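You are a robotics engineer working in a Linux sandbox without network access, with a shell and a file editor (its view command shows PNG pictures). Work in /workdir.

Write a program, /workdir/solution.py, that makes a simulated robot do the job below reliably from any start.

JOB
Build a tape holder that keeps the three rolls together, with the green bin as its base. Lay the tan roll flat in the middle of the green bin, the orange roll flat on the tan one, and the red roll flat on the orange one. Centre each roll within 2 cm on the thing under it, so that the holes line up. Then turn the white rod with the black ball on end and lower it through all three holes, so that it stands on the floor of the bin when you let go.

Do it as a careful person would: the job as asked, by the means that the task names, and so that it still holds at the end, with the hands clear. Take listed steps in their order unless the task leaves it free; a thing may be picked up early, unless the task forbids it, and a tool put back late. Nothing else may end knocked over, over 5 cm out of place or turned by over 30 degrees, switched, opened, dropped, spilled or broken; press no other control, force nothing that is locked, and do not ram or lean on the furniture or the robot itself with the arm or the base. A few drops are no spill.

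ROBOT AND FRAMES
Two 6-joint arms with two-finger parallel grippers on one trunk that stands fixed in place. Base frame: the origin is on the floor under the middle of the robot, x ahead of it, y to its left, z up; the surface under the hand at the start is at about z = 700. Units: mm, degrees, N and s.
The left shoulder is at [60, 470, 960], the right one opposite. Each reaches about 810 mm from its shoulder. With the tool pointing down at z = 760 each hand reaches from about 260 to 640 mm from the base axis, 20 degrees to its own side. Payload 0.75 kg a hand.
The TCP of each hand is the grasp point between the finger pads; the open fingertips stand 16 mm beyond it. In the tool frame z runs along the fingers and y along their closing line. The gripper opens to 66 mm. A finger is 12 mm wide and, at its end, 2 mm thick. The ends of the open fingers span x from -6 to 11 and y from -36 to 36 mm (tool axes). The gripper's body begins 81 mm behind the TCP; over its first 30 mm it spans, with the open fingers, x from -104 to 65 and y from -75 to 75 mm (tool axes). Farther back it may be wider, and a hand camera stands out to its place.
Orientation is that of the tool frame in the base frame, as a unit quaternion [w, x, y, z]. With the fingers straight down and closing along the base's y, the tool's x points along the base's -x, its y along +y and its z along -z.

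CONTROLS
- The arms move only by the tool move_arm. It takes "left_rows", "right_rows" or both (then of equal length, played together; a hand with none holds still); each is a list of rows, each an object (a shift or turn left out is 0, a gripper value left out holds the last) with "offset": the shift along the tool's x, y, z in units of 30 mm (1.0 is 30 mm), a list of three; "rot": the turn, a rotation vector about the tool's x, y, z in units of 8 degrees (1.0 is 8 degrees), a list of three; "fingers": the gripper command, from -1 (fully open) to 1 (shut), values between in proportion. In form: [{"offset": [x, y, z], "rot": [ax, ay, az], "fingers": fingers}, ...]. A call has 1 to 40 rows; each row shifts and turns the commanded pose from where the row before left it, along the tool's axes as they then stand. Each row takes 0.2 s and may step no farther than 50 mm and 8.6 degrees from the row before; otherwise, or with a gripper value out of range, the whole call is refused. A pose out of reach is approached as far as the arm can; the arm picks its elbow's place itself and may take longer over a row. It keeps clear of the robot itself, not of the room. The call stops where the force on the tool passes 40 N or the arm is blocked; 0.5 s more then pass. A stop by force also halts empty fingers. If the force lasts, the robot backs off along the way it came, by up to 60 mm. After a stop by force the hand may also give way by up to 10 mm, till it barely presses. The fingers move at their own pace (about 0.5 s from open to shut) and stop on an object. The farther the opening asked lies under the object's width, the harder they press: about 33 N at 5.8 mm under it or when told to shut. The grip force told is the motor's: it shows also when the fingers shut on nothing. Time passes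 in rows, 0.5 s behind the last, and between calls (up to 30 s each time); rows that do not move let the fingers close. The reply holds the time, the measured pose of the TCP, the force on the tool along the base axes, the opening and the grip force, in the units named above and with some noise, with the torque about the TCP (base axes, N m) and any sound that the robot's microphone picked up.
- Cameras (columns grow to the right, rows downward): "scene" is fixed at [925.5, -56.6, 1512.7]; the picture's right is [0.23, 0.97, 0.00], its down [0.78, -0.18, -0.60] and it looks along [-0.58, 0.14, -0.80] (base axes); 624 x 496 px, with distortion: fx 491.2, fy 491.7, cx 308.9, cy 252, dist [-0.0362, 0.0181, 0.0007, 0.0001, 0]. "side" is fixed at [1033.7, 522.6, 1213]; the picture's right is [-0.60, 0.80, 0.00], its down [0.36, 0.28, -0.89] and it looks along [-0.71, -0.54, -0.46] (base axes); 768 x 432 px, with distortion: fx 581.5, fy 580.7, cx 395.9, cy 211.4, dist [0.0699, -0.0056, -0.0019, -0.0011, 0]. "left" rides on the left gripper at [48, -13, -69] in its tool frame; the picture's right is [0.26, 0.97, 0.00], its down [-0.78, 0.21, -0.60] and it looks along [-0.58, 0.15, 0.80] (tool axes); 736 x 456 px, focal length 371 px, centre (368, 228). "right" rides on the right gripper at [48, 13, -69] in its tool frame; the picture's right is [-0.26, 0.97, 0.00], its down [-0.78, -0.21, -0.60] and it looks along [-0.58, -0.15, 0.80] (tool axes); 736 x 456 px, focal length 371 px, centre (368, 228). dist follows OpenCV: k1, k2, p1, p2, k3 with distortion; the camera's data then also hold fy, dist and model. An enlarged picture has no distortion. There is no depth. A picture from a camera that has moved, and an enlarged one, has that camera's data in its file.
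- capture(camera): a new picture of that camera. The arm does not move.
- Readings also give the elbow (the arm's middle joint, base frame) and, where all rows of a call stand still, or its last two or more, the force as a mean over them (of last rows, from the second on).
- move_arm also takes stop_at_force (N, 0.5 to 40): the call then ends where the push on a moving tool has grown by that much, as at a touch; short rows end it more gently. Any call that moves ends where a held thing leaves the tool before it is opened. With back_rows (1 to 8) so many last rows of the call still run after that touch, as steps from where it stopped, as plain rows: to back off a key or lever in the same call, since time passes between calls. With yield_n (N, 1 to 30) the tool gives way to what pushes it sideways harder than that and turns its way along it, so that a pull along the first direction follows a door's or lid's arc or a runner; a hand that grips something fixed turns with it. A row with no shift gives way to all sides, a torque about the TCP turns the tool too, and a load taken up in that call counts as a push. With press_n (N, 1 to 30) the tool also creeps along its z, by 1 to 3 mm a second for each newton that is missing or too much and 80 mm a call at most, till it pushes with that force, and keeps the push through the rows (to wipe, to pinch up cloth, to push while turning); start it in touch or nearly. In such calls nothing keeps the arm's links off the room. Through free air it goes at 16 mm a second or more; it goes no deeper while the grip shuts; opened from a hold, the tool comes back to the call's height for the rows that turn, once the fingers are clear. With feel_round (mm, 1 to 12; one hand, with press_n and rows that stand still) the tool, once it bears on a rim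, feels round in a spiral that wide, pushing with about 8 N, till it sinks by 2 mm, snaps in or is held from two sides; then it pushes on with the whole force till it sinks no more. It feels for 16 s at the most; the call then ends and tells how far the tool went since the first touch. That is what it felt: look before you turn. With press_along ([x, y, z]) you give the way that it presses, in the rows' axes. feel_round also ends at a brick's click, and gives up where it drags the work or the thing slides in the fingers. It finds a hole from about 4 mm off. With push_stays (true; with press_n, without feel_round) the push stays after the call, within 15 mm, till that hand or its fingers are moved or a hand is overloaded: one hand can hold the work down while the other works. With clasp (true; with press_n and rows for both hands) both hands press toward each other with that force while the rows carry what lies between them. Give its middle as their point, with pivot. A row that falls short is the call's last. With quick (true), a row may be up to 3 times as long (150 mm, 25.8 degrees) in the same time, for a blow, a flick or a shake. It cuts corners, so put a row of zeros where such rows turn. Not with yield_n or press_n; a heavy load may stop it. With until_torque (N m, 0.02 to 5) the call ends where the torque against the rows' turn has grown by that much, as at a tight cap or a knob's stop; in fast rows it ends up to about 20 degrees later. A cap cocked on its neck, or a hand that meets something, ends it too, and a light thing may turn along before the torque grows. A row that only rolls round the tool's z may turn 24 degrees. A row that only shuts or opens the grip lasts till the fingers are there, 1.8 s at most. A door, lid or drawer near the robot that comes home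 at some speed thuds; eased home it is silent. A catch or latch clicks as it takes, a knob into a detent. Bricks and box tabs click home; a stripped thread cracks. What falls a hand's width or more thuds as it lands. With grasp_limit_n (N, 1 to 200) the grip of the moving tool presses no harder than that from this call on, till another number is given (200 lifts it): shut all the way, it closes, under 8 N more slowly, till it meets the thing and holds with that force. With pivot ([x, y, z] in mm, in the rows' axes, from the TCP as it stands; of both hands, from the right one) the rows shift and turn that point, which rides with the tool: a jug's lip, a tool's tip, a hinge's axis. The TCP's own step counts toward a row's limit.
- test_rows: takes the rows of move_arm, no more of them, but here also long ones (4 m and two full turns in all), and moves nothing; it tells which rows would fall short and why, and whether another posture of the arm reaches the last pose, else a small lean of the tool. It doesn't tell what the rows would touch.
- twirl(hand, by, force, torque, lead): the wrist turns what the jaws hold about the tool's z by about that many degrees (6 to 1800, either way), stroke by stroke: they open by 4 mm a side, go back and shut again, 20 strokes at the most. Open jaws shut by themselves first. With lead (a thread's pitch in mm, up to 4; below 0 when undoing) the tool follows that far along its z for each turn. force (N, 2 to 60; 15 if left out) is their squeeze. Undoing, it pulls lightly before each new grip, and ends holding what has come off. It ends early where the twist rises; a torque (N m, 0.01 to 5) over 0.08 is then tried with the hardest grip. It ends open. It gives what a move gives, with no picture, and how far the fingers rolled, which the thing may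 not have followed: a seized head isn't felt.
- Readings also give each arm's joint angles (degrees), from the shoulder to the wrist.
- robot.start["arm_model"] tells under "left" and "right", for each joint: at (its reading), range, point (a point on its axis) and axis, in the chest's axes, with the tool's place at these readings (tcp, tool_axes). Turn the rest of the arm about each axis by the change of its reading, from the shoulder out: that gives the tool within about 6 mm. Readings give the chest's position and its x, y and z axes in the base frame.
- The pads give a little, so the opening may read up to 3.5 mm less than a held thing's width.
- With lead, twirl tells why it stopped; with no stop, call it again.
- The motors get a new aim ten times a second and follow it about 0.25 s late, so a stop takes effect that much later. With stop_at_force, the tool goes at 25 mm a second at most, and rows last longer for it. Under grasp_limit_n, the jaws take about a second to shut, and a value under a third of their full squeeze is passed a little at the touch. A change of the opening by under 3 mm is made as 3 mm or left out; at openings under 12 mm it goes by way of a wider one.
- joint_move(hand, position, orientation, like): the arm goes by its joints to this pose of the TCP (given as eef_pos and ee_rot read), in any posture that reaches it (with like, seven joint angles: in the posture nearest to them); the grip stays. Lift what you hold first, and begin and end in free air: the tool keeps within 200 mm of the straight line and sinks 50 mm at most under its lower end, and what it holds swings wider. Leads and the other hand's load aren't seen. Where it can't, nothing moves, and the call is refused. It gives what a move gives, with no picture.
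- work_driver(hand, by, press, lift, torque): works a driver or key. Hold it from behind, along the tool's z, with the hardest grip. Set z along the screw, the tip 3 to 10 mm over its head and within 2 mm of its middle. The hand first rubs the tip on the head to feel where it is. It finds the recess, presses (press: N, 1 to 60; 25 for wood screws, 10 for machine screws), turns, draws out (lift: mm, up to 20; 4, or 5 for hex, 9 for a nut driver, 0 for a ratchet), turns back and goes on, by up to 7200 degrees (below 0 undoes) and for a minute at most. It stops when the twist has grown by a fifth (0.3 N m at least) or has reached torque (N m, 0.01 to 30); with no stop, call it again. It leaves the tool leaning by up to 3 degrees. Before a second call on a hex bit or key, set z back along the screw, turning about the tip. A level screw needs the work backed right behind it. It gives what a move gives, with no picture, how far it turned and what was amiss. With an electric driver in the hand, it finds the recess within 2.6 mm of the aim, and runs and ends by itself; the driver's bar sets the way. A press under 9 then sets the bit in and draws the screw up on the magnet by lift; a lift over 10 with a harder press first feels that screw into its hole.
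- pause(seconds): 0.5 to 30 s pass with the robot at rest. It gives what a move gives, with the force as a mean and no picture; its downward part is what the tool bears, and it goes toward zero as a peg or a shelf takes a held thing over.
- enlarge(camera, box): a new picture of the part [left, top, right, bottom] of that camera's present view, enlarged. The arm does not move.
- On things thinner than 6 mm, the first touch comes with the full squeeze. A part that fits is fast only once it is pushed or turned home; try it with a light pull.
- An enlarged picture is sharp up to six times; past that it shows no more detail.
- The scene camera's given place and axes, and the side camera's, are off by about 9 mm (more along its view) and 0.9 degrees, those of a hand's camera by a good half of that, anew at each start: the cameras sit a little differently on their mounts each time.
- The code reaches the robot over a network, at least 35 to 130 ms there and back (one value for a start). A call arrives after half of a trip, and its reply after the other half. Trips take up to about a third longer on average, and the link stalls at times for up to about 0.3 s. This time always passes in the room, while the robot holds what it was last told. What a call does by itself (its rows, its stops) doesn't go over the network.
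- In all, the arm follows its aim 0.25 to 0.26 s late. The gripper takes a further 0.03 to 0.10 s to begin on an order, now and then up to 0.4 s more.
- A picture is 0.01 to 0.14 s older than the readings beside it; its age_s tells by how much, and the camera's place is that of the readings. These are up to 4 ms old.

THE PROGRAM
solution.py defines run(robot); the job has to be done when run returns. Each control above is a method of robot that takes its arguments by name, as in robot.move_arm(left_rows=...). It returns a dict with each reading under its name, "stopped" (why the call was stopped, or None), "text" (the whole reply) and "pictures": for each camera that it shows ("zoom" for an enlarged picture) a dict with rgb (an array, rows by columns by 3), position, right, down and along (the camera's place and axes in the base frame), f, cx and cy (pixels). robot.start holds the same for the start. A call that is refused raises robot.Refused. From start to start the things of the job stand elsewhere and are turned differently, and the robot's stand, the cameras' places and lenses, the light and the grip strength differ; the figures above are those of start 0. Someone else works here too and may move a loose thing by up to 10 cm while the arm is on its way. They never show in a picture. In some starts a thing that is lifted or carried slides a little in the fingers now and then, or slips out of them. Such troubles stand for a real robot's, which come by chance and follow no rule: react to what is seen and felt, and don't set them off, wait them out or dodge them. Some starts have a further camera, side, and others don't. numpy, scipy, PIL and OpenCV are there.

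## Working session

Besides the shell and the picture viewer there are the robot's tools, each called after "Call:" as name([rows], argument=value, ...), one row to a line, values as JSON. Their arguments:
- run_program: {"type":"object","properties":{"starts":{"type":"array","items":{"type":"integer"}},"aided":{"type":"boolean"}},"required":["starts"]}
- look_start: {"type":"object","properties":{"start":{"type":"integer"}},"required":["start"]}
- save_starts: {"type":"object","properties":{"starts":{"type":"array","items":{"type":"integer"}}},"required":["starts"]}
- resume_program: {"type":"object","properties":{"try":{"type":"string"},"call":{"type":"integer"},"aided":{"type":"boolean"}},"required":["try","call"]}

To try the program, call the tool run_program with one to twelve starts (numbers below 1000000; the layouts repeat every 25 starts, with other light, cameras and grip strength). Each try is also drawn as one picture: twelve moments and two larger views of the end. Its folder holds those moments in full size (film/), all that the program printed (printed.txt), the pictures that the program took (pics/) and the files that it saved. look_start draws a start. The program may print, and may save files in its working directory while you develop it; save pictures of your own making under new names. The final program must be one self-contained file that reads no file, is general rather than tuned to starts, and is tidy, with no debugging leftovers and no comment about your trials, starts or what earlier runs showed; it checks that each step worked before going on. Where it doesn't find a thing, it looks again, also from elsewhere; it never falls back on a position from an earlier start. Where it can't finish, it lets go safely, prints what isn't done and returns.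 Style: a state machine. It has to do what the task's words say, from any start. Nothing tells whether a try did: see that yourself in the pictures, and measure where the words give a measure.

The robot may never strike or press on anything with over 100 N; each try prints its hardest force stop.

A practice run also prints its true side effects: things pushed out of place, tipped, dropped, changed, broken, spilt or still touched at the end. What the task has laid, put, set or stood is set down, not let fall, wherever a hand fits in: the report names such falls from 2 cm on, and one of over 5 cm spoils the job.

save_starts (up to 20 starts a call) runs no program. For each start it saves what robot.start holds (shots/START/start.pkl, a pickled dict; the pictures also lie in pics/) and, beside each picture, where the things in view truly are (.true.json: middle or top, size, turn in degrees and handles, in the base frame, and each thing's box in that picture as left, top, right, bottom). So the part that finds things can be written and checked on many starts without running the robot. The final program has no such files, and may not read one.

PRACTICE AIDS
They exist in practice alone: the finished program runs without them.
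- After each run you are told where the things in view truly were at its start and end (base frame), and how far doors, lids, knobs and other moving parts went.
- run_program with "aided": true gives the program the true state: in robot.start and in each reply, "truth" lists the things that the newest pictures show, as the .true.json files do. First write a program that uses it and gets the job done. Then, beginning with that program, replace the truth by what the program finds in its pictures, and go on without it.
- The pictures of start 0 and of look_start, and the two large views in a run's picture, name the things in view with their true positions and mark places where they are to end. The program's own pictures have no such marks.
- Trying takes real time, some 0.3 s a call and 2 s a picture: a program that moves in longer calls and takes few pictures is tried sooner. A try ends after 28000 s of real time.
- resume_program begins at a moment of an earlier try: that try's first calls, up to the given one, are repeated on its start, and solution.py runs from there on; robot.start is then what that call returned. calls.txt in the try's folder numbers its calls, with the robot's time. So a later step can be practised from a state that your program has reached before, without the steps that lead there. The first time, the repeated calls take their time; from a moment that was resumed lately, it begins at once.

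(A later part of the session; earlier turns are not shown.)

```bash
cd /workdir && cat src/h_world.py
```

```text
# ---------------------------------------------------------------- what the cameras have shown

class World:
    """The things of the job. One that is in a hand, or whose place isn't known, is not `found`."""

    CLUTTER_TOP = TABLE_Z + 72

    def __init__(self, robot):
        self.robot = robot
        self.bin, self.rod = Bin(), Rod()
        self.rolls = [Roll("tan", 48), Roll("orange", 50), Roll("red", 48)]
        self.order = [self.bin, *self.rolls, self.rod]
        self.views = {name: View(picture, Body(camera_pose(picture)), colour_balance(picture["rgb"]))
                      for name, picture in robot.start["pictures"].items() if name not in HANDS}
        self.aligned = self.anchored = False
        self.surveyed = list(self.views.values())
        self.bare = self.tidy = np.full(GRID.shape[:2], 99.0)

    @property
    def things(self):
        return [thing for thing in self.order if thing.found]

    @property
    def holder(self):
        """The bin and what is in its place on it, from the bottom up."""
        return list(itertools.takewhile(self.in_place, self.order))

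    @property
    def wanted(self):
        """The first thing that isn't in its place yet, if any."""
        return next((thing for thing in self.order if not self.in_place(thing)), None)

    def seat(self, thing):
        """Where the thing's middle belongs, given the things that go under it."""
        under = self.order[1:self.order.index(thing)]
        middle = np.mean([other.position for other in under or [self.bin]], axis=0)
        height = Rod.HALF if thing is self.rod else thing.rest + sum(2 * roll.rest for roll in under)
        return np.r_[middle[:2], TABLE_Z + Bin.FLOOR_Z + height]

    def in_place(self, thing):
        """Whether the thing is seen where it belongs, and was set down there rather than dropped."""
        if thing is self.bin or not thing.found:
            return thing.found
        if not thing.laid:
            return False
        seat = self.seat(thing)
        if thing is self.rod:
            return thing.tilt > 65 and apart(thing.position, seat) < 25 and abs(thing.position[2] - seat[2]) < 10
        under = self.order[self.order.index(thing) - 1]
        return apart(thing.position, under.position) < 14 and thing.lies_on(seat[2] - thing.rest)

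    def blocker(self, thing):
        """A later thing that has come to lie in the holder or on this thing, if any."""
        for other in self.order[:self.order.index(thing):-1]:
            if other.found and other.position[2] > TABLE_Z + other.rest + 5:
                if apart(other.position, self.bin.position) < 110 or thing.distance(other.points).min() < 12:
                    return other
        return None

    def covered(self, thing):
        """Whether the thing is a roll that another one hides by lying on it."""
        return thing.found and thing in self.rolls and any(
            roll.found and apart(roll.position, thing.position) < 45 and roll.position[2] > thing.position[2] + 30
            for roll in self.rolls)

    def under_bin(self, thing, place):
        """Whether that place on the table is taken by the bin."""
        return (thing is not self.bin and self.bin.found
                and np.all(abs(to_local(self.bin.pose, place[:3, 3])[:2]) < Bin.BODY))

    def settle(self, thing):
        """A thing that seems to lie flat on the table or on its seat is taken to do so exactly."""
        if not self.under_bin(thing, thing.pose):
            if thing.lies_on(TABLE_Z, 22 if thing.tilt < 6 else 10):
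                thing.level(TABLE_Z)
        elif thing in self.rolls and thing.lies_on(base := self.seat(thing)[2] - thing.rest):
            thing.level(base)

    def room(self, points, ignore=None):
        """How far the points keep from the things."""
        return min([thing.distance(points).min() for thing in self.things if thing is not ignore], default=999.0)

    def clutter_room(self, points):
        """How far the points keep from whatever else is on the table."""
        return np.maximum(self.lookup(self.tidy, points), points[:, 2] - self.CLUTTER_TOP).min()

    def clearance(self, points):
        return min(self.room(points), self.clutter_room(points), points[:, 2].min() - TABLE_Z)

    @staticmethod
    def lookup(chart, points):
        cells = np.clip(np.round((points[:, :2] - GRID[0, 0]) / CELL), 0, np.array(chart.shape) - 1)
        return chart[tuple(cells.astype(int).T)]

    # The fixed cameras

    def wide_views(self):
        for name, view in self.views.items():
            self.views[name] = View(self.robot.capture(camera=name)["pictures"][name], view.body, view.gains)
        return list(self.views.values())

    def close_views(self, points):
        """Enlarged pictures of the points, from those of the fixed cameras that take them in."""
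        views = []
        for name, view in self.views.items():
            if view.shows(points).mean() > 0.5:
                pixels = view.project(points)
                box = np.r_[np.maximum(pixels.min(0) - 18, 0), np.minimum(pixels.max(0) + 18, view.size)]
                picture = self.robot.enlarge(camera=name, box=box.astype(int).tolist())["pictures"]["zoom"]
                views.append(View(picture, view.body, view.gains))
        return views

    def survey(self):
        """Takes a thorough look at everything; the arms are out of the way."""
        count = len(self.order) + 1
        while len(self.holder) < count:  # A thing that has left the holder has uncovered another.
            count = len(self.holder)
            for thing in self.refresh(self.check_holder(), thorough=True):
                thing.found = False
        self.surveyed = list(self.views.values())
        self.chart_table()

    def check_holder(self):
        """Looks closely at the holder, also for a next thing that is missing. Gives what is seen on it."""
        holder, wanted = self.holder, self.wanted
        missing = wanted is not None and not wanted.found and wanted is not self.bin
        if len(holder) + missing < 2:
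            return []
        close = self.close_views(np.r_[self.bin.points, self.bin.points + 60 * (len(holder) - 1) * UP])
        fit = self.adjust(close, {}, (6, 3, 1.5), holder, shift=2.0)
        seen = [thing for thing in holder if fit.witnesses(thing, share=0.6)]
        if self.covered(self.rolls[0]):
            self.check_covered(self.rolls[0], close)
        if missing:
            seat, shifts = self.seat(wanted), [np.zeros(3), *(20 * circle(8))]
            if wanted is self.rod:  # It may lean, and its foot may have caught on a roll.
                guesses = [pose(seat + s / 2 + height * UP, turn_onto(Rod.AXIS, Rod.HALF * UP + 1.4 * s))
                           for s in shifts for height in (0, 45)]
            else:
                guesses = [pose(seat + s) for s in shifts]
            wanted.found = best_fit(wanted, close, guesses, self.things, [15, 15, 8, 8, 8, 8]) > 0.6
            self.settle(wanted)
            seen += [wanted] * wanted.found
        return seen

    def check_covered(self, roll, views):
        """Too little shows of the covered roll for a fit: it is tried at each place along the bin instead."""
        here, counts = roll.pose, {}
        places = {shift: moved(here, shift * self.bin.pose[:3, 0]) for shift in range(-21, 22, 3)}
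        for shift, roll.pose in places.items():
            counts[shift] = sum(np.sum(abs(Match(view, roll, 2, self.things).errors()) < 1.6) for view in views)
        best = max(counts, key=counts.get)
        roll.pose = places[best] if counts[best] > max(14, *(2 * counts[shift] for shift in (-3, 0, 3))) else here

    def refresh(self, skipped=(), thorough=False):
        """Looks for the things with the fixed cameras. Gives those that they don't show."""
        views = self.wide_views()
        if not self.aligned:
            self.align(*views)
        return [thing for thing in (self.bin, self.rod, *self.rolls[::-1])
                if thing not in skipped and not self.covered(thing)
                and not self.track(thing, views, thorough and thing.handled)]

    def align(self, first, *others):
        """Sets the fixed cameras' poses so that they agree with each other and with the things' sizes."""
        for thing in self.order:
            self.locate(thing, [first])
        for view in others:
            shifts = []
            for thing in self.things:
                known = thing.pose
                near = [guess for guess in likely_poses(thing, view) if apart(guess[:3, 3], known[:3, 3]) < 70]
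                if best_fit(thing, [view], near, self.things):
                    shifts.append(known[:3, 3] - thing.position)
                thing.pose = known
            if shifts:
                view.body.pose = moved(view.body.pose, np.median(shifts, axis=0))
        cameras = {view.body: [10, 10, 10, 1, 1, 1] for view in (first, *others)}
        self.adjust([first, *others], cameras, (14, 8, 4, 2))
        close = [view for thing in self.things for view in self.close_views(thing.points)]
        self.adjust(close, cameras, (8, 4, 3, 2, 1.5, 1.5), shift=12.0)
        self.aligned = len(self.things) > 1

    def track(self, thing, views, thorough):
        """Follows the thing in the wide pictures, and checks any change in close ones. Tells whether it is seen."""
        before, found, riders = thing.pose, thing.found, self.holder[1:] if thing is self.bin else []
        share = self.locate(thing, views, thorough)
        change = np.linalg.norm(difference(thing.pose, before))
        guesses = [before] * found + [thing.pose] * bool(share and (change > 8 or not found))
        thing.pose, thing.found = before, found
        if found and share > 0.6 and change < 3:
            return True
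        close = [view for guess in guesses for view in self.close_views(to_world(guess, thing.hull))]
        if not best_fit(thing, close, guesses, self.things, reaches=(12, 6, 3, 1.5)):
            return False
        thing.found = True
        self.settle(thing)
        for rider in riders:
            rider.pose = moved(rider.pose, thing.position - before[:3, 3])
        return True

    def locate(self, thing, views, thorough=False):
        """Finds the thing in the pictures, where it was or elsewhere. Gives the share of it that they show."""
        before = thing.pose
        share = thing.found and best_fit(thing, views, [before], self.things, reaches=(8, 4, 2))
        if share < 0.65 or apart(thing.position, before[:3, 3]) > 4:
            guesses = [p for view in views for p in likely_poses(thing, view) if not self.under_bin(thing, p)]
            share = best_fit(thing, views, [before] * thing.found + guesses, self.things)
        if thorough and thing.tilts and share < 0.72:
            share = self.locate_askew(thing, views, share)
        if share:
            thing.found = True
            self.settle(thing)
        return share

    def locate_askew(self, thing, views, share):
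        """Tries the poses that a fall may leave a thing in, and keeps one that beats the share clearly."""
        flat, guesses = thing.pose, [thing.pose] * (share > 0)
        for view, height, askew in itertools.product(views, (0, 55, 110), (False, True)):
            guesses += likely_poses(thing, view, TABLE_Z + height, 4 if askew else 1, askew)
        better = best_fit(thing, views, guesses, self.things, [30, 30, 30, 20, 20, 20])
        lowest = thing.points[:, 2].min() - TABLE_Z
        if better > max(share + 0.12, 0.45) and lowest > -25 and (thing.tilt > 8 or lowest > 25 or not share):
            return better
        thing.pose = flat
        return share

    def adjust(self, views, free, reaches, things=None, shift=5.0):
        """Fits the things and the `free` bodies together. Covered rolls go along with the bin."""
        riders, before = [roll for roll in self.holder if self.covered(roll)], self.bin.position
        things = [thing for thing in things or self.things if thing not in riders]
        free = {**{thing: doubt_of(thing, shift, shift / 2) for thing in things}, **free}
        fit = Fit(list(itertools.product(views, things)), free, reaches, {*self.things, *things})
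        for rider in riders:
            rider.pose = moved(rider.pose, self.bin.position - before)
        return fit

    def chart_table(self):
        """Charts how far each cell is from where the table isn't seen bare, and from clutter."""
        bare, area = np.zeros((2, *GRID.shape[:2]), bool)
        for view in self.surveyed:
            eye, behind = view.camera[:3, 3], np.zeros(GRID.shape[:2], np.uint8)
            for thing in self.things:
                cast = eye + (thing.points - eye) * ((TABLE_Z - eye[2]) / (thing.points[:, 2:] - eye[2]))
                cells = ((cast[:, :2] - GRID[0, 0]) / CELL).astype(np.int32)[:, ::-1]
                cv2.fillConvexPoly(behind, cv2.convexHull(cells.copy()), 1)
            outline = table_area(view) > 0
            bare |= outline & (from_above(view, "table", TABLE_Z) > 0.5)
            area |= outline & (cv2.dilate(behind, np.ones((7, 7))) == 0)
        clutter = cv2.morphologyEx((area & ~bare).astype(np.uint8), cv2.MORPH_OPEN, np.ones((5, 5)))
        bare = cv2.morphologyEx(bare.astype(np.uint8), cv2.MORPH_CLOSE, np.ones((3, 3)))
        self.bare = CELL * cv2.distanceTransform(bare, cv2.DIST_L2, 3)
        self.tidy = CELL * np.minimum(cv2.distanceTransform(1 - clutter, cv2.DIST_L2, 3), 25)

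    # The hands' cameras

    def take_bearings(self, arm, target):
        """Learns from a picture of the target, and of what is near it, where the hand truly is."""
        view, believed = arm.view(), arm.tool
        leeway = 25 if arm.sighted else 75
        guesses, best = [believed], None
        if not arm.sighted:
            base = target.position[2] - target.rest
            guesses += [moved(believed, target.position - p[:3, 3]) for p in likely_poses(target, view, base, 3)]
        for guess in guesses:
            view.body.pose = guess
            fit = Fit([(view, thing) for thing in self.things], {view.body: [10, 10, 8, 4, 4, 4]},
                      (10, 5, 2.5) if arm.sighted else (25, 12, 6, 3), self.things)
            if apart(view.body.position, believed[:3, 3]) < leeway and (best is None or fit.merit() > best[0]):
                best = fit.merit(), view.body.pose
        view.body.pose = best[1] if best else believed
        if not best or not best_fit(target, [view], [target.pose], self.things):
            arm.sighted = False
            raise Trouble(f"the {arm.hand} hand's camera doesn't show the {target.name} where it was")
        self.adjust([view], {view.body: [5, 5, 5, 2, 2, 2]}, (3, 1.5), shift=2.0)
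        if not self.anchored:  # The arm tells the hand's place better than the fixed cameras do.
            shift, self.anchored = (believed[:3, 3] - view.body.position) * [1, 1, 0], True
            for body in (view.body, *self.things, *(fixed.body for fixed in self.views.values())):
                body.pose = moved(body.pose, shift)
            self.chart_table()
        arm.learn(view.body.pose)

    def look_for(self, thing, arm):
        """Looks for the thing with the fixed cameras and then with the hand's. Tells whether it is found."""
        if self.track(thing, self.wide_views(), thorough=True):
            return True
        view = arm.view()
        Fit([(view, other) for other in self.things], {view.body: [8, 8, 8, 4, 4, 4]}, (30, 15, 8, 4), self.things)
        return self.locate(thing, [view], thorough=True) > 0

    @staticmethod
    def measure(arm, thing, guesses):
        """Sees how the thing sits in the fingers, from guesses in the tool's frame. Gives that and the picture."""
        view, options = arm.view(), []
        view.body.pose = np.eye(4)
        for thing.pose in guesses:
            fit = Fit([(view, thing)], {thing: [6, 2, 8, 4, 8, 4]}, (10, 6, 3, 1.5))
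            if fit.witnesses(thing, share=0.4):
                change = difference(thing.pose, guesses[0]) * [0.2, 0.2, 0.2, 0.4, 0.4, 0.4]
                options.append((fit.merit() - np.linalg.norm(change), thing.pose))
        held = max(options, key=lambda option: option[0])[1] if options else guesses[0]
        view.body.pose, thing.pose = arm.tool, arm.tool @ held
        if not options:
            raise Trouble(f"the {thing.name} isn't seen in the fingers")
        return held, view

    def relate(self, arm, thing, guesses):
        """Sees how the held thing sits in the fingers and where it is among the others. Gives the former."""
        view = self.measure(arm, thing, guesses)[1]
        near = [other for other in self.things if apart(other.position, thing.position) < 120]
        close = self.close_views(np.vstack([other.points for other in (thing, *near)]))
        drift = np.minimum(1 + 0.03 * arm.miss(arm.last_seen) + 6 * (not arm.sighted), [6, 6, 4])
        free = {thing: [10, 10, 8, 6, 6, 6], view.body: [*drift, 1.5, 1.5, 1.5]}
        views, things = [view, *close], [*self.things, thing]
        fit = self.adjust(views, free, (14, 8, 4, 2, 1.5), things, shift=2.0)
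        if close and not set(close) & set(fit.witnesses(thing)):  # The hand may be farther off than thought.
            merit, poses = fit.merit(), {body: body.pose for body in (view.body, *things)}
            wider = self.adjust(views, free, (30, 14, 8, 4, 2, 1.5), things, shift=2.0)
            if wider.merit() > merit + 10:
                fit = wider
            else:
                for body in poses:
                    body.pose = poses[body]
        under = [other for other in near if apart(other.position, thing.position) < 45]
        if under and not any(fit.witnesses(other, share=0.35) for other in under):
            raise Trouble(f"what is under the {thing.name} isn't seen where it was")
        arm.learn(view.body.pose)
        return inverse(view.body.pose) @ thing.pose

    def inspect(self, arm, thing):
        """Takes a close look at a thing that the hand has just let go."""
        view, close = arm.view(), self.close_views(thing.points)
        free = {thing: [6] * 6, view.body: [3, 3, 2, 1, 1, 1]}
        thing.found = bool(self.adjust([view, *close], free, (12, 6, 3, 1.5), shift=2.0).witnesses(thing))
        self.settle(thing)
```

```bash
cd /workdir && cat src/j_job.py
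```

```text
# ---------------------------------------------------------------- the job

class State(enum.Enum):
    SURVEY = "park the arms and find the things"
    SEARCH = "look for a missing thing from elsewhere"
    PLAN = "choose the next move"
    APPROACH = "bring the open hand over the thing"
    GRASP = "take hold of it"
    LIFT = "lift it; the rod comes to hang by its ball"
    UPEND = "lean the hand while the rod hangs, then grip hard"
    CARRY = "bring it over its goal"
    ALIGN = "line it up with its goal"
    LOWER = "set it down"
    RELEASE = "let go and look at it"
    RECOVER = "see what is still in the hand after a trouble"
    SET_ASIDE = "make for the table instead, to take the thing anew"
    SINK = "lower the thing onto whatever is under it"
    WITHDRAW = "open the hand and draw it back"
    GIVE_UP = "let go safely and tell what isn't done"
    DONE = "stop"


class Job:
    MOST_VISITS = collections.defaultdict(lambda: 70, {State.SEARCH: 6, State.RECOVER: 24})
    BLOCKED = 12.0  # An arm that falls this far short on its way down bears on something.
    # A roll has ten flats. How much thicker its wall is in the fingers, by the angle from a flat.
    FLAT_WIDTH, OFF_FLAT, THICKER = 15.7, (0, 2, 4, 8, 13, 18), (0, 0.15, 0.55, 1.8, 2.8, 3.1)

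    def __init__(self, robot):
        self.world, self.troubles = World(robot), (Trouble, robot.Refused, ValueError, cv2.error)
        self.arms = [Arm(robot, hand) for hand in HANDS]
        self.parking = {arm: parking_pose(self.world, arm) for arm in self.arms}
        self.move, self.holding, self.failed, self.dead_ends = None, False, [], 0

    def run(self):
        state, visits = State.SURVEY, collections.Counter()
        while state is not State.DONE:
            visits[state] += 1
            if visits[state] > self.MOST_VISITS[state] or self.dead_ends > 2:
                state = State.GIVE_UP
            try:
                state = getattr(self, state.name.lower())()
            except self.troubles as trouble:
                print(f"Trouble in {state.name}: {trouble}")
                state = State.RECOVER

    def park(self, arm):
        if arm.miss(self.parking[arm]) > 40:
            arm.opening = arm.OPEN
            arm.go(*route(self.world, arm, self.parking[arm]))

    def survey(self):
        self.move = None
        for arm in self.arms:
            self.park(arm)
        self.world.survey()
        if self.world.wanted is None:
            print("The tape holder is built.")
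            return State.DONE
        return State.PLAN

    def search(self):
        thing = self.world.wanted
        for arm in self.arms:
            for lookout in lookouts(arm):
                arm.go(*route(self.world, arm, lookout))
                if self.world.look_for(thing, arm):
                    return State.PLAN
            self.park(arm)
        self.dead_ends += 1
        raise Trouble(f"the {thing.name} isn't found")

    def plan(self):
        thing = self.world.wanted
        if thing is None:
            return State.SURVEY
        if not thing.found:
            return State.SEARCH
        self.move = Planner(self.world, self.arms, self.failed).choose(thing)
        if self.move is None:
            self.failed, self.dead_ends = [], self.dead_ends + 1
            raise Trouble(f"no hand can get at the {thing.name}")
        return State.APPROACH

    def approach(self):
        world, move, arm, thing = self.world, self.move, self.move.arm, self.move.thing
        for other in self.arms:
            if other is not arm:
                self.park(other)
        planned, arm.opening = move.pick, move.opening
        arm.go(*route(world, arm, backed(move.pick, 90 if arm.sighted else 110)))
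        world.refresh()
        if np.linalg.norm(difference(move.pick, planned)) > 12:
            return State.PLAN
        world.take_bearings(arm, thing)
        if min(move.rate_pick(), move.choose_drop(move.pick)) == -np.inf:
            return State.PLAN
        arm.go(backed(move.pick, 45), step=15)
        world.take_bearings(arm, thing)
        return State.GRASP

    def grasp(self):
        move, arm = self.move, self.move.arm
        if np.hypot(*to_local(move.pick, arm.tool[:3, 3])[:2]) > 4:
            arm.settle(backed(move.pick, 45), 3)
        arm.go(move.pick, step=10)
        self.world.take_bearings(arm, move.thing)
        if not arm.settle(move.pick, 2.0) and arm.miss(move.pick) > 5:
            raise Trouble(f"the fingers don't get round the {move.thing.name}")
        self.close()
        if move.grip is WALL and move.thing.tilt < 7:
            self.find_flat()
        return State.LIFT

    def close(self):
        arm, grip = self.move.arm, self.move.grip
        arm.grip(0, grip.force)
        if not grip.least < arm.width < grip.most:
            raise Trouble(f"the fingers have no good hold on the {self.move.thing.name}")

    def check_grip(self):
        if self.move.arm.empty:
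            raise Trouble(f"the {self.move.thing.name} has left the fingers")

    def find_flat(self):
        """Shifts the grip round the ring to where the wall is thinnest in the fingers."""
        move, arm = self.move, self.move.arm
        first, angle, widths, flats = move.grasp, 0.0, {}, np.arange(-18, 18, 0.5)
        thinnest = self.FLAT_WIDTH + 0.001 * angle_between(move.pick[:3, 2], -UP) ** 2
        for left in range(5, -1, -1):
            widths[angle] = arm.width - thinnest
            errors = np.array([width - np.interp(abs(wrap(at - flats, 36)), self.OFF_FLAT, self.THICKER)
                               for at, width in widths.items()])
            flat = flats[np.argmin(np.sum(errors ** 2, axis=0) + 1e-4 * abs(flats))]
            if left == 1:
                flat = min(widths, key=widths.get)
            if abs(wrap(flat - angle, 36)) < 3 or widths[angle] < (0.3 if move.into_bin else 0.8) or not left:
                return
            angle, move.grasp = flat, pose(axes=about_z(flat)) @ first
            arm.grip(arm.width + 16)
            arm.go(move.pick, step=8)
            arm.settle(move.pick, 2.5)
            self.close()

    def lift(self):
        move, way = self.move, self.move.way_up()
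        move.thing.found = move.thing.laid = False
        move.thing.handled = self.holding = True
        move.held, move.least_ease = inverse(move.grasp), TIGHTEST
        move.arm.go(*way, step=12)
        if move.hanging:
            self.let_hang()
            return State.UPEND
        self.check_load()
        return State.CARRY

    def check_load(self):
        self.check_grip()
        self.move.held = self.world.measure(self.move.arm, self.move.thing, self.move.guesses())[0]

    def let_hang(self):
        self.check_grip()
        self.move.held = inverse(self.move.arm.tool) @ self.move.hung(self.move.arm.tool, MOST_LAG / 2)

    def upend(self):
        move, arm = self.move, self.move.arm
        move.hanging, hang = True, move.best_hang()[1]
        upright, lean = move.turning_place(hang), hang + MOST_LAG / 2 * np.sign(hang - move.hang)
        arm.grip(0, move.grip.force)
        arm.go(*route(self.world, arm, upright @ pose(axes=about_y(lean)), move.load), step=20)
        for left in range(3, -1, -1):
            self.let_hang()
            self.check_load()
            if abs(hang - move.hang) < 6 or not left:
                break
            lean = np.clip(lean + hang - move.hang, hang - MOST_LAG, hang + MOST_LAG + 4)
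            arm.go(pose(arm.tool[:3, 3], upright[:3, :3] @ about_y(lean)), step=12)
        arm.grip(0)
        move.hanging = False
        return State.CARRY

    def carry(self):
        world, move, arm = self.world, self.move, self.move.arm
        if move.choose_drop(arm.tool) == -np.inf:
            raise Trouble(f"the {move.thing.name} can't be put down as it is held")
        hover = move.way_down()[0]
        arm.go(*route(world, arm, hover, move.load))
        self.check_grip()
        world.refresh([move.thing])
        if move.spot is None and world.wanted is not move.thing:
            print(f"The {world.wanted.name} is out of place.")
            return State.SET_ASIDE
        return State.ALIGN if apart(move.way_down()[0][:3, 3], hover[:3, 3]) < 15 else State.CARRY

    def observe(self):
        move = self.move
        self.check_grip()
        move.held = self.world.relate(move.arm, move.thing, move.guesses())

    def align(self):
        move, arm = self.move, self.move.arm
        for slack in (1, 1, 1.3, 1.6, 2):
            self.observe()
            if move.rate_drop() == -np.inf:
                return State.CARRY
            hover = move.way_down()[0]
            error = difference(hover, arm.tool)
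            if np.hypot(*error[:2]) < 6 * slack and -14 < error[2] < 4 and np.linalg.norm(error[3:]) < 2.5 * slack:
                return State.LOWER
            arm.go(raised(hover, max(-error[2], 0) / 2), hover, step=10)
        raise Trouble(f"the {move.thing.name} can't be lined up")

    def lower(self):
        move, arm, thing = self.move, self.move.arm, self.move.thing
        count = len(move.way_down())
        for stage in [slice(1, -1)] if move.into_bin else [slice(i, i + 1) for i in range(1, count - 1)]:
            way, arm.push = move.way_down()[stage], 0.0
            self.descend(way)
            aim = way[-1] @ move.held
            if thing.position[2] > aim[2, 3] + 8 or angle_between(thing.axis, aim[:3, :3] @ thing.AXIS) > 6:
                raise Trouble(f"the {thing.name} doesn't follow the hand down")
            if move.grip is BALL and apart(thing.position, move.goal) > 5:
                arm.go(move.way_down()[stage][-1])
        arm.push = 0.0
        for _ in range(3):
            move.yaw -= difference(move.way_down()[-1], arm.tool)[5]  # It isn't twisted as it bears.
            self.descend(move.way_down()[-1:])
            if move.is_down:
                return State.RELEASE
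        raise Trouble(f"the {thing.name} doesn't come to rest")

    def descend(self, way):
        arm = self.move.arm
        short = arm.press(*way)
        if short > self.BLOCKED:
            arm.relax()
            arm.go(raised(arm.tool, 10), step=10)
            raise Trouble(f"the {self.move.thing.name} has caught on something")
        if short > 2.5:
            arm.press(way[-1])
        self.observe()

    def release(self):
        move, arm = self.move, self.move.arm
        self.holding = False
        move.thing.found = move.thing.laid = True
        arm.relax()
        arm.grip(arm.width + (11 if move.into_bin else 18))
        arm.go(backed(arm.tool, 55), step=10)
        self.world.inspect(arm, move.thing)
        return State.SURVEY

    def recover(self):
        move = self.move
        if move is None:
            return State.SURVEY
        move.setbacks += 1
        move.arm.relax()
        if not self.holding:
            self.failed.append(move.pick)
            return State.WITHDRAW if move.setbacks < 4 else State.SURVEY
        if move.setbacks > 5:
            return State.SINK
        move.arm.grip(0)
        if move.arm.empty:
            self.holding = False
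            move.thing.laid = (move.arm.tool @ move.held)[2, 3] < move.goal[2] + 18
            return State.WITHDRAW
        if move.hanging and move.setbacks < 3:
            return State.UPEND
        move.hanging = False
        self.check_load()
        if move.setbacks < 3 and move.choose_drop(move.arm.tool) > -np.inf:
            return State.CARRY
        return State.UPEND if move.setbacks < 3 and move.grip is BALL else State.SET_ASIDE

    def set_aside(self):
        self.move.thing.pose = self.move.arm.tool @ self.move.held
        return State.CARRY if Planner(self.world, self.arms, self.failed).divert(self.move) else State.SINK

    def sink(self):
        move, arm = self.move, self.move.arm
        self.holding, move.thing.laid, move.setbacks = False, True, 0
        for _ in range(16):
            lower = raised(arm.tool, -22)
            hand = to_world(lower, hand_points(arm.width))
            if min(self.world.room(hand), hand[:, 2].min() - TABLE_Z) < 0:
                break
            arm.push = 0.0
            with contextlib.suppress(Trouble):
                if arm.press(lower) > self.BLOCKED:
                    break
        arm.relax()
        return State.WITHDRAW

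    def withdraw(self):
        arm = self.move.arm
        arm.grip(arm.opening or self.move.grip.most + 8)
        arm.go(backed(arm.tool, 50), step=10)
        return State.SURVEY

    def give_up(self):
        steps = [self.sink] * self.holding + [self.withdraw] * (self.move is not None)
        for step in steps + [functools.partial(self.park, arm) for arm in self.arms]:
            with contextlib.suppress(*self.troubles):
                step()
        rest = self.world.order[len(self.world.holder):]
        print("Not in place:", ", ".join(thing.name for thing in rest) or "nothing")
        return State.DONE


def run(robot):
    Job(robot).run()
```

```bash
cd /workdir && cat src/i_plan.py
```

```text
# ---------------------------------------------------------------- planning a move

Grip = collections.namedtuple("Grip", "opening least most force")
WALL = Grip(opening=44, least=13, most=23, force=200)  # A roll by its wall, one finger in the hole.
FACES = Grip(opening=66, least=42, most=53, force=200)  # A roll that stands on edge.
TUBE = Grip(opening=38, least=20, most=29, force=200)
BALL = Grip(opening=56, least=33, most=44, force=10)  # So light that the rod pivots and comes to hang.
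PAD = np.array([3.0, 0, 0])  # The middle between the finger pads, in the tool frame.
FINGERTIP = 16.0
LEANS = (0, 10, -10, 20, -20, 25, -25, 30, -30, 36, -36, 42, -42)
BALL_CREEP = 2.0  # Allowance for the ball's creeping toward the tool's -x as the rod pivots.
MOST_LAG = 22.0  # How far off plumb the fingers' friction may keep the hanging rod.
TIGHTEST = -8.0  # The least ease with which a move is carried through once the thing is in the hand.
TOPPLING = 42.0  # A roll that stood on edge is let go at this tilt, from which it sinks flat.
HAND_BODY = np.array([*itertools.product(np.linspace(-104, 65, 6), np.linspace(-75, 75, 5), (-81, -111)),
                      *itertools.product((30, 70), (-35, 0, 35), (-50,)),
                      *itertools.product((-50, 50), (-50, 50), (-150, -200))], float)
# The two lower rolls have little play in the bin. Each goes in tilted, nudges one long wall with
# its low side and then comes level: height over its seat, shift toward that wall, and tilt.
INTO_THE_BIN = {
    "tan roll": ((74, 0, 8), (53, 0, 8), (51, 8, 8), (36, 5, 5), (22, 2.5, 0), (-1, 2.5, 0)),
    "orange roll": ((30, 0, 8), (7, 0, 8), (6.5, 8, 8), (2.5, 4.5, 3), (-1.5, 3, 0)),
}
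THROUGH_THE_HOLES = (164, 120, 76, 32, -4.5)  # Heights of the rod's foot; it is aimed anew in each roll.


@functools.cache
def finger_points(opening):
    tip, root = np.array([FINGERTIP, -1.3, 8.5, 1.5]), np.array([-55, -19, 22, 23])
    return np.array([(x, side * (opening / 2 + y), z) for z, back, front, thickness in np.linspace(tip, root, 9)
                     for x, y in ((back, thickness), (front, thickness), (PAD[0], 0)) for side in (-1, 1)])


def hand_points(opening):
    return np.r_[finger_points(round(opening)), HAND_BODY]


def wall_grasps(roll, most_lean):
    """For each way of holding the wall, the tool's poses round the ring, in the roll's frame."""
    face = np.eye(3) if roll.axis[2] > 0 else DOWN
    for side, lean in itertools.product((90, -90), LEANS):
        if abs(lean) <= most_lean:
            half = max(33 - 0.57 * abs(lean), 13) / 2  # Leaning fingers wedge in the ring if they go deep.
            first = (pose([roll.WALL_MIDDLE, 0, roll.rest - half], about_z(side) @ DOWN @ about_y(lean))
                     @ pose(-PAD - UP * (FINGERTIP - half / np.cos(np.radians(lean)))))
            yield [pose(axes=face @ about_z(angle)) @ first for angle in range(0, 360, 15)]


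def face_grasps(roll):
    """The tool's poses across the two faces of a roll on edge, in the roll's frame."""
    for side in (90, -90):
        first = pose([roll.WALL_MIDDLE, 0, 0], about_y(-90) @ about_z(side)) @ pose(-PAD)
        yield [pose(axes=about_z(angle)) @ first for angle in range(0, 360, 10)]


def rod_grasps(rod, grip):
    """For each way of holding it, the tool's poses at the ball or across the tube, in the rod's frame."""
    sways = (0, 8, -8) if grip is BALL else (0, 12, -12, 22, -22, 30, -30)
    for yaw, lean in itertools.product(range(0, 360, 30 if rod.tilt > 78 else 180), LEANS):
        upright = about_z(bearing(rod.axis) + yaw) @ DOWN
        places = [rod.BALL_X] if grip is BALL else (0, 22, 44) if yaw else (0, -22, -44)  # Most of it stays in sight.
        yield [inverse(rod.pose) @ pose(rod.point(x), upright @ turn([sway, 0, 0]) @ about_y(lean))
               @ pose(-PAD - [BALL_CREEP * (grip is BALL), 0, 2 + abs(sway) / 5]) for x in places for sway in sways]


class Move:
    """One arm's taking of one thing, to put it in the holder or, if `spot` is a pose, on the table there."""

    def __init__(self, world, arm, thing, grip, grasp, least_ease):
        self.world, self.arm, self.thing, self.grip, self.grasp = world, arm, thing, grip, grasp
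        self.held, self.hanging, self.spot = inverse(grasp), grip is BALL, None
        self.opening = 30 if grip is WALL and world.under_bin(thing, thing.pose) else grip.opening
        self.yaw, self.side, self.setbacks, self.least_ease = 0.0, 1, 0, least_ease

    @property
    def into_bin(self):
        return self.spot is None and self.thing.name in INTO_THE_BIN

    def guesses(self):
        """How the thing may sit in the fingers by now: as last seen, or turned and slid in them."""
        if self.grip is BALL:
            turns = itertools.product((0, 12, -12), (0, 12, -12, 25, -25), [0])
            return [pose(slide, turn(vector)) @ self.held for vector in turns for slide in ((0, 0, 0), (-8, 0, 4))]
        slides = itertools.product((0, 10, 20, 30), (0, 15, -15, 30, -30, 50, -50))
        return [self.held] + [pose(z * UP, about_y(angle)) @ inverse(self.grasp) for z, angle in slides]

    def rate(self, tools, opening):
        """How well the arm takes the poses and the hand fits in at the last of them."""
        ease = 30.0
        for tool in reversed(tools):
            ease = min(ease, self.arm.ease(tool))
            if ease < self.least_ease:
                return -np.inf
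        fingers, body = to_world(tools[-1], finger_points(opening)), to_world(tools[-1], HAND_BODY)
        room = min(self.world.room(fingers, self.thing) - 2, self.world.room(body) - 8, body[:, 2].min() - TABLE_Z - 12)
        if room < min(self.least_ease, 0) / 6 or fingers[:, 2].min() < TABLE_Z + 2.5:
            return -np.inf
        tidy = self.world.clutter_room(np.r_[fingers, body])
        lean = angle_between(tools[-1][:3, 2], -UP)
        awkward = 0.3 * lean + (0.025 if self.grip is WALL else 0.008) * lean ** 2
        return ease + 1.5 * min(room, 15) + 2 * min(tidy, 15) - awkward

    # Taking it

    @property
    def pick(self):
        return self.thing.pose @ self.grasp

    def way_up(self):
        """The tool's poses as it lifts the thing. The rod's ball rises on an arc, toward the foot if need be."""
        pick, rod = self.pick, self.thing
        if not self.hanging:
            return [raised(pick, 35)]
        under = [other.points[:, 2].max() for other in self.world.things
                 if other is not rod and apart(other.position, rod.position) < 0.7 * other.radius]
        rise = max(max(under, default=TABLE_Z) + Rod.HALF + Rod.BALL_X + 30 - pick[2, 3], 35)
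        tops = {pull: moved(pick, rise * UP - pull * rod.axis * [1, 1, 0]) for pull in (0, 80, 160)}
        pull = max(tops, key=lambda pull: min(self.arm.ease(tops[pull]), 22))
        return [moved(pick, rise * np.sin(a) * UP - pull * (1 - np.cos(a)) * rod.axis * [1, 1, 0])
                for a in np.radians((15, 35, 60, 90))]

    def rate_pick(self):
        pick = self.pick
        if pick[2, 2] > -0.5 or self.arm.ease(pick) < self.least_ease:
            return -np.inf
        merit = self.rate([backed(pick, 90), self.way_up()[-1], pick], self.opening)
        foot_in_sight = self.held[0, 0] > 0  # The camera looks toward the tool's -x.
        if self.grip is TUBE:  # It is held best at its middle and with level fingers, and seen best by its ball.
            return merit - 0.15 * abs(self.grasp[0, 3]) - 60 * pick[2, 1] ** 2 - 15 * foot_in_sight
        return merit + 12 * (self.grip is BALL and foot_in_sight)

    # Turning the rod on end

    @property
    def hang(self):
        """The angle between the fingers and the rod."""
        return np.degrees(np.arctan2(self.held[0, 0], -self.held[2, 0]))

    def hung(self, tool, lag):
        """The rod's pose once it has swung in the fingers till it is no more than `lag` off plumb."""
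        rod = tool @ self.held
        swing = turn(unit(np.cross(rod[:3, 0], UP)) * max(angle_between(rod[:3, 0], UP) - lag, 0))
        ball = to_world(rod, Rod.BALL_X * Rod.AXIS)
        return pose(ball, swing) @ moved(rod, -ball)

    def best_hang(self):
        """The merit of the best angle between the fingers and the rod for putting it down, and that angle."""
        option, hangs, merits = copy.copy(self), np.arange(-6, 73, 6), []
        for hang in hangs:
            axes = about_y(90 - hang)
            option.held = pose(PAD + 2 * UP - Rod.BALL_X * axes[:, 0], axes)
            merits.append(max(option.rate_drop() for option.yaw, option.side in option.turns()))
        return max((min(merits[i - 2:i + 2]), hangs[i]) for i in range(2, len(hangs) - 1))

    def turning_place(self, hang):
        """An upright pose nearby from which the tool can lean well past `hang` with the rod hanging free."""
        arm, options = self.arm, []
        here = arm.coordinates(arm.tool)
        height = TABLE_Z + Rod.HALF + Rod.BALL_X + 40 - arm.chain.shoulder[2]
        for distance, swing, spin in itertools.product(
                range(340, 600, 50), here[1] + np.arange(-40, 41, 10), (-150, -120, -90, 90, 120, 150)):
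            upright = arm.pose_at([distance, swing, height, spin, 0, 0, 0])
            tools = [upright @ pose(axes=about_y(hang + more)) for more in (-10, 10, MOST_LAG + 4)]
            ease = min(arm.ease(tool) for tool in tools)
            if ease > 0:
                room = min(self.world.clearance(np.r_[to_world(tool, HAND_BODY), self.load(tool)]) for tool in tools)
                bare = self.world.lookup(self.world.bare, upright[None, :3, 3])[0]
                detour = 0.05 * arm.miss(upright) + 0.03 * abs(spin - here[3]) - 0.1 * abs(spin)
                options.append((min(ease, 20) + 2 * min(room, 34) + 0.3 * min(bare, 80) - detour, upright))
        if not options:
            raise Trouble(f"the {arm.hand} arm has no room to turn the rod")
        return max(options, key=lambda option: option[0])[1]

    # Putting it down

    @property
    def goal(self):
        """Where the thing's middle is to end."""
        if self.spot is None:
            return self.world.seat(self.thing)
        height = Rod.HALF if self.grip is BALL else self.thing.rest
        if self.grip is FACES:
            height = heading(TOPPLING) @ [height, Roll.OUTER - 1, 0]
        return np.r_[self.spot[:2, 3], TABLE_Z + height]

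    @property
    def is_down(self):
        if self.grip is WALL:
            return self.thing.lies_on(self.goal[2] - self.thing.rest, 3.6)
        return self.thing.position[2] < self.goal[2] + 7

    def holding(self, middle, yaw):
        """The tool's pose in which the thing is at `middle` and lies or stands as it is to."""
        axis = DOWN @ self.held[:3, :3] @ self.thing.AXIS
        aim = UP if self.grip is BALL else self.thing.flat_axis(axis)
        if self.grip is FACES:
            aim = heading(TOPPLING) @ [self.side * UP, unit(axis * [1, 1, 0]), np.zeros(3)]
        axes = about_z(yaw) @ turn_onto(axis, aim) @ DOWN
        return pose(middle - axes @ self.held[:3, 3], axes)

    def way_down(self):
        """The tool's poses from over the goal down to it."""
        world, middle = self.world, self.goal
        if not self.into_bin:
            tool = self.holding(middle, self.yaw)
            heights = THROUGH_THE_HOLES if self.grip is BALL and self.spot is None else (30, 10, -1.5)
            return [raised(tool, height) for height in heights]
        tool = self.holding(middle, bearing(world.bin.pose[:3, 0]) + self.yaw)
        across = self.side * world.bin.pose[:3, 1]
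        return [pose(middle + height * UP + shift * across, turn(tilt * np.cross(UP, across))) @ moved(tool, -middle)
                for height, shift, tilt in INTO_THE_BIN[self.thing.name]]

    def turns(self):
        """The yaws of the tool, and the sides to tilt to, with which the thing can be put down."""
        if self.into_bin:  # Two flats have to face the long walls, and the one in the fingers a short wall.
            return itertools.product((72, 108, 252, 288), (1, -1))
        if self.grip is TUBE:
            axis = self.holding(UP, 0)[:3, :3] @ self.held[:3, 0]
            return [(bearing(self.spot[:3, 0]) - bearing(axis), 1)]
        return itertools.product(range(0, 360, 15), (1, -1) if self.grip is FACES else (1,))

    def rate_drop(self):
        way = self.way_down()
        eye = way[0] @ self.arm.mount
        holes_in_sight = self.grip is BALL and angle_between(eye[:3, 2], way[0][:3, 3] - 250 * UP - eye[:3, 3]) < 42
        return self.rate(way, self.grip.most) + 10 * holes_in_sight

    def choose_drop(self, start):
        """Settles on the best way to put the thing down, coming from the pose `start`. Gives its merit."""
        if self.hanging:
            return self.best_hang()[0]
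        spin, options = self.arm.coordinates(start)[3], []
        for self.yaw, self.side in self.turns():
            merit = self.rate_drop()
            if merit > -np.inf:
                merit -= 0.06 * abs(self.arm.coordinates(self.way_down()[0])[3] - spin)
            options.append((merit, self.yaw, self.side))
        merit, self.yaw, self.side = max(options)
        return merit

    def load(self, tool):
        """Points on the thing while the tool holds it in that pose."""
        frames = [self.hung(tool, lag) for lag in (0, MOST_LAG)] if self.hanging else [tool @ self.held]
        return np.vstack([to_world(frame, self.thing.hull) for frame in frames])


def route(world, arm, end, load=None):
    """A low way for the tool to a pose over `end` that keeps the hand and its load clear of everything."""
    start, hand = arm.tool, hand_points(max(arm.opening, arm.width))
    least_ease = min(arm.ease(start), TIGHTEST) - 2

    def room(tool):
        return world.clearance(to_world(tool, hand) if load is None else np.r_[to_world(tool, hand), load(tool)])

    def height_range(tool):
        """The lowest and the highest good height over that pose. A stretched arm makes do with less room."""
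        column = [raised(tool, lift) for lift in range(0, 260, 8)]
        column = [tool for tool in column if arm.ease(tool) > least_ease]
        for tools, enough, least in (([t for t in column if arm.solve(t)[1] > 22], 32, 14), (column, 14, 6)):
            low = next((tool for tool in tools if room(tool) >= enough), None)
            if low is None and tools:
                low = max(tools, key=lambda tool: round(room(tool)))
            if tools and room(low) > least:
                return low[2, 3], tools[-1][2, 3]
        return (tool[2, 3], tool[2, 3] + 30) if tool is start else None

    first, last, options = arm.coordinates(start), arm.coordinates(end), []
    for lean, bulge in itertools.product((1, 0), (0, -60, 60, -130)):
        via = arm.pose_at((first + last) / 2 * [1, 1, 1, 1, lean, lean, lean] + bulge * np.eye(7)[0])
        tools = [start, *arm.between(start, via, 22), *arm.between(via, end, 22)]
        ranges = list(itertools.takewhile(lambda found: found is not None, map(height_range, tools)))
        if len(ranges) == len(tools):
            (floors, ceilings), steps = np.transpose(ranges), np.arange(len(tools))
            heights = np.minimum(np.max(floors - 14 * abs(steps - steps[:, None]), axis=1), ceilings)
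            tools = [raised(tool, height - tool[2, 3]) for tool, height in zip(tools, heights)]
            strains = [max(25 - arm.solve(tool)[1], 0) for tool in tools]
            if max(strains) <= max(strains[0], strains[-1]) + 2:
                return tools
            options.append((max(strains), tools))
    if not options:
        raise Trouble(f"the {arm.hand} arm has no clear way to where it is to go")
    return min(options, key=lambda option: option[0])[1]


class Planner:
    """Chooses moves. It shuns the tool's poses in `failed`, from which earlier moves went wrong."""

    def __init__(self, world, arms, failed):
        self.world, self.arms, self.failed = world, arms, failed
        self.drops, self.most_lean, self.least_ease = {}, 0, 0

    def choose(self, thing):
        """The next move that brings the thing toward its place.

        Upright fingers hold a roll best, but a stretched arm takes its own friction for a push.
        """
        blocker = self.world.blocker(thing)
        flat_enough = thing is self.world.rod or thing.tilt < (7 if thing.name in INTO_THE_BIN else 45)
        for self.most_lean, self.least_ease in ((20, 16), (30, 16), (30, 9), (42, 9), (42, 0)):
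            if blocker:
                move = self.relay(blocker, onward=False)
            else:
                move = flat_enough and self.direct(thing)[1] or self.relay(thing)
            move = move or not flat_enough and self.relay(thing, onward=False)
            if move:
                move.least_ease -= 7  # It is kept even if a closer look shows it to be a little tighter.
                return move
        return None

    def kinds(self, thing, to_table):
        """Grips, each with a list of grasps that hold the thing alike."""
        if isinstance(thing, Rod):
            grip = TUBE if to_table and thing.tilt < 45 else BALL
            return [(grip, grasps) for grasps in rod_grasps(thing, grip)]
        if thing.tilt > 45:
            return [(FACES, grasps) for grasps in face_grasps(thing)]
        return [(WALL, grasps) for grasps in wall_grasps(thing, self.most_lean)]

    def best_pick(self, arm, thing, grip, grasps):
        def merit(move):
            alike = sum(np.linalg.norm(difference(move.pick, tool)) < 30 for tool in self.failed)
            return move.rate_pick() - 20 * alike if alike < 2 else -np.inf

        moves = [Move(self.world, arm, thing, grip, grasp, self.least_ease) for grasp in grasps]
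        return max(((merit(move), move) for move in moves), key=lambda option: option[0])

    def direct(self, thing):
        """The best single move of the thing into the holder, with its merit."""
        best = -np.inf, None
        for arm, (kind, (grip, grasps)) in itertools.product(self.arms, enumerate(self.kinds(thing, False))):
            key = arm, self.least_ease, grip is BALL or (kind, self.most_lean)
            if self.drops.get(key, 0) > -np.inf:
                merit, move = self.best_pick(arm, thing, grip, grasps)
                if merit > -np.inf:
                    if key not in self.drops:
                        self.drops[key] = move.choose_drop(move.pick)
                    best = max(best, (merit + self.drops[key], move), key=lambda option: option[0])
        return best

    def spots(self, thing):
        """Poses in which the thing would lie on bare table with room round it, the handiest first."""
        world, spots = self.world, []
        for place, yaw in itertools.product(GRID[::6, ::6].reshape(-1, 2), thing.yaws[::4]):
            spot = pose([*place, TABLE_Z + thing.rest], about_z(yaw))
            handle = to_world(spot, [Rod.BALL_X * (thing is world.rod), 0, 0])
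            reach = min(apart(handle, arm.chain.shoulder) for arm in self.arms)
            if 260 < reach < 620 and world.lookup(world.bare, spot[None, :3, 3]) > 20:
                points = to_world(spot, thing.hull)
                if world.lookup(world.bare, points).min() > 10 and world.room(points, thing) > 24:
                    spots.append((apart(place, thing.position) + 0.5 * apart(handle, world.bin.position), spot))
        return [spot for _, spot in sorted(spots, key=lambda option: option[0])]

    def relay(self, thing, onward=True):
        """A move of the thing to a spot on the table; if `onward`, to one from which it can go into the holder."""
        picks = [self.best_pick(arm, thing, *kind) for arm in self.arms for kind in self.kinds(thing, True)]
        picks = sorted((pick for pick in picks if pick[0] > -np.inf), key=lambda pick: -pick[0])[:10]
        here, options = thing.pose, []
        for spot in self.spots(thing)[:300] if picks else ():
            thing.pose = spot
            further = self.direct(thing)[0] if onward else 0.0
            thing.pose = here
            for merit, move in picks if further > -np.inf else ():
                move = copy.copy(move)
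                move.spot = spot
                merit += further + move.choose_drop(move.pick)
                if merit > -np.inf:
                    options.append((merit, move))
            if len({id(move.spot) for _, move in options}) >= 8:
                break
        return max(options, key=lambda option: option[0], default=(-np.inf, None))[1]

    def divert(self, move):
        """Gives a move that is under way a spot on the table as its goal, and tells whether there is one."""
        spots = self.spots(move.thing)
        for move.least_ease, move.spot in itertools.product((16, 0), spots):
            if move.choose_drop(move.arm.tool) > -np.inf:
                move.least_ease = TIGHTEST
                return True
        return False


def parking_pose(world, arm):
    """A pose near the shoulder in which the arm hides little of the table."""
    outward = np.sign(arm.chain.shoulder[1])
    table = np.array(list(itertools.product(range(320, 640, 75), range(-400, 401, 80), [TABLE_Z + 40])), float)

    def hiding(tool):
        elbow, wrist, _ = arm.chain.links(arm.solve(tool)[0])
        links = np.r_[np.linspace(elbow, wrist, 6), np.linspace(wrist, tool[:3, 3], 5)]
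        total = 0.0
        for view in world.views.values():
            eye = view.camera[:3, 3]
            off = np.linalg.norm(np.cross(unit(table - eye)[:, None], links - eye), axis=-1).min(1)
            total += np.exp(-(off / 110) ** 2).sum()
        return total + 0.01 * abs(arm.coordinates(tool)[1])

    return min((arm.pose_at([270, outward * swing, 40, 0, 0, 0, 0]) for swing in (-5, 20, 45, 70)), key=hiding)


def lookouts(arm):
    """Poses from which the hand's camera takes in the table."""
    inward = -np.sign(arm.chain.shoulder[1])
    return [arm.pose_at([300, inward * swing, 20, 0, 0, 0, 0]) for swing in (20, 55)]
```

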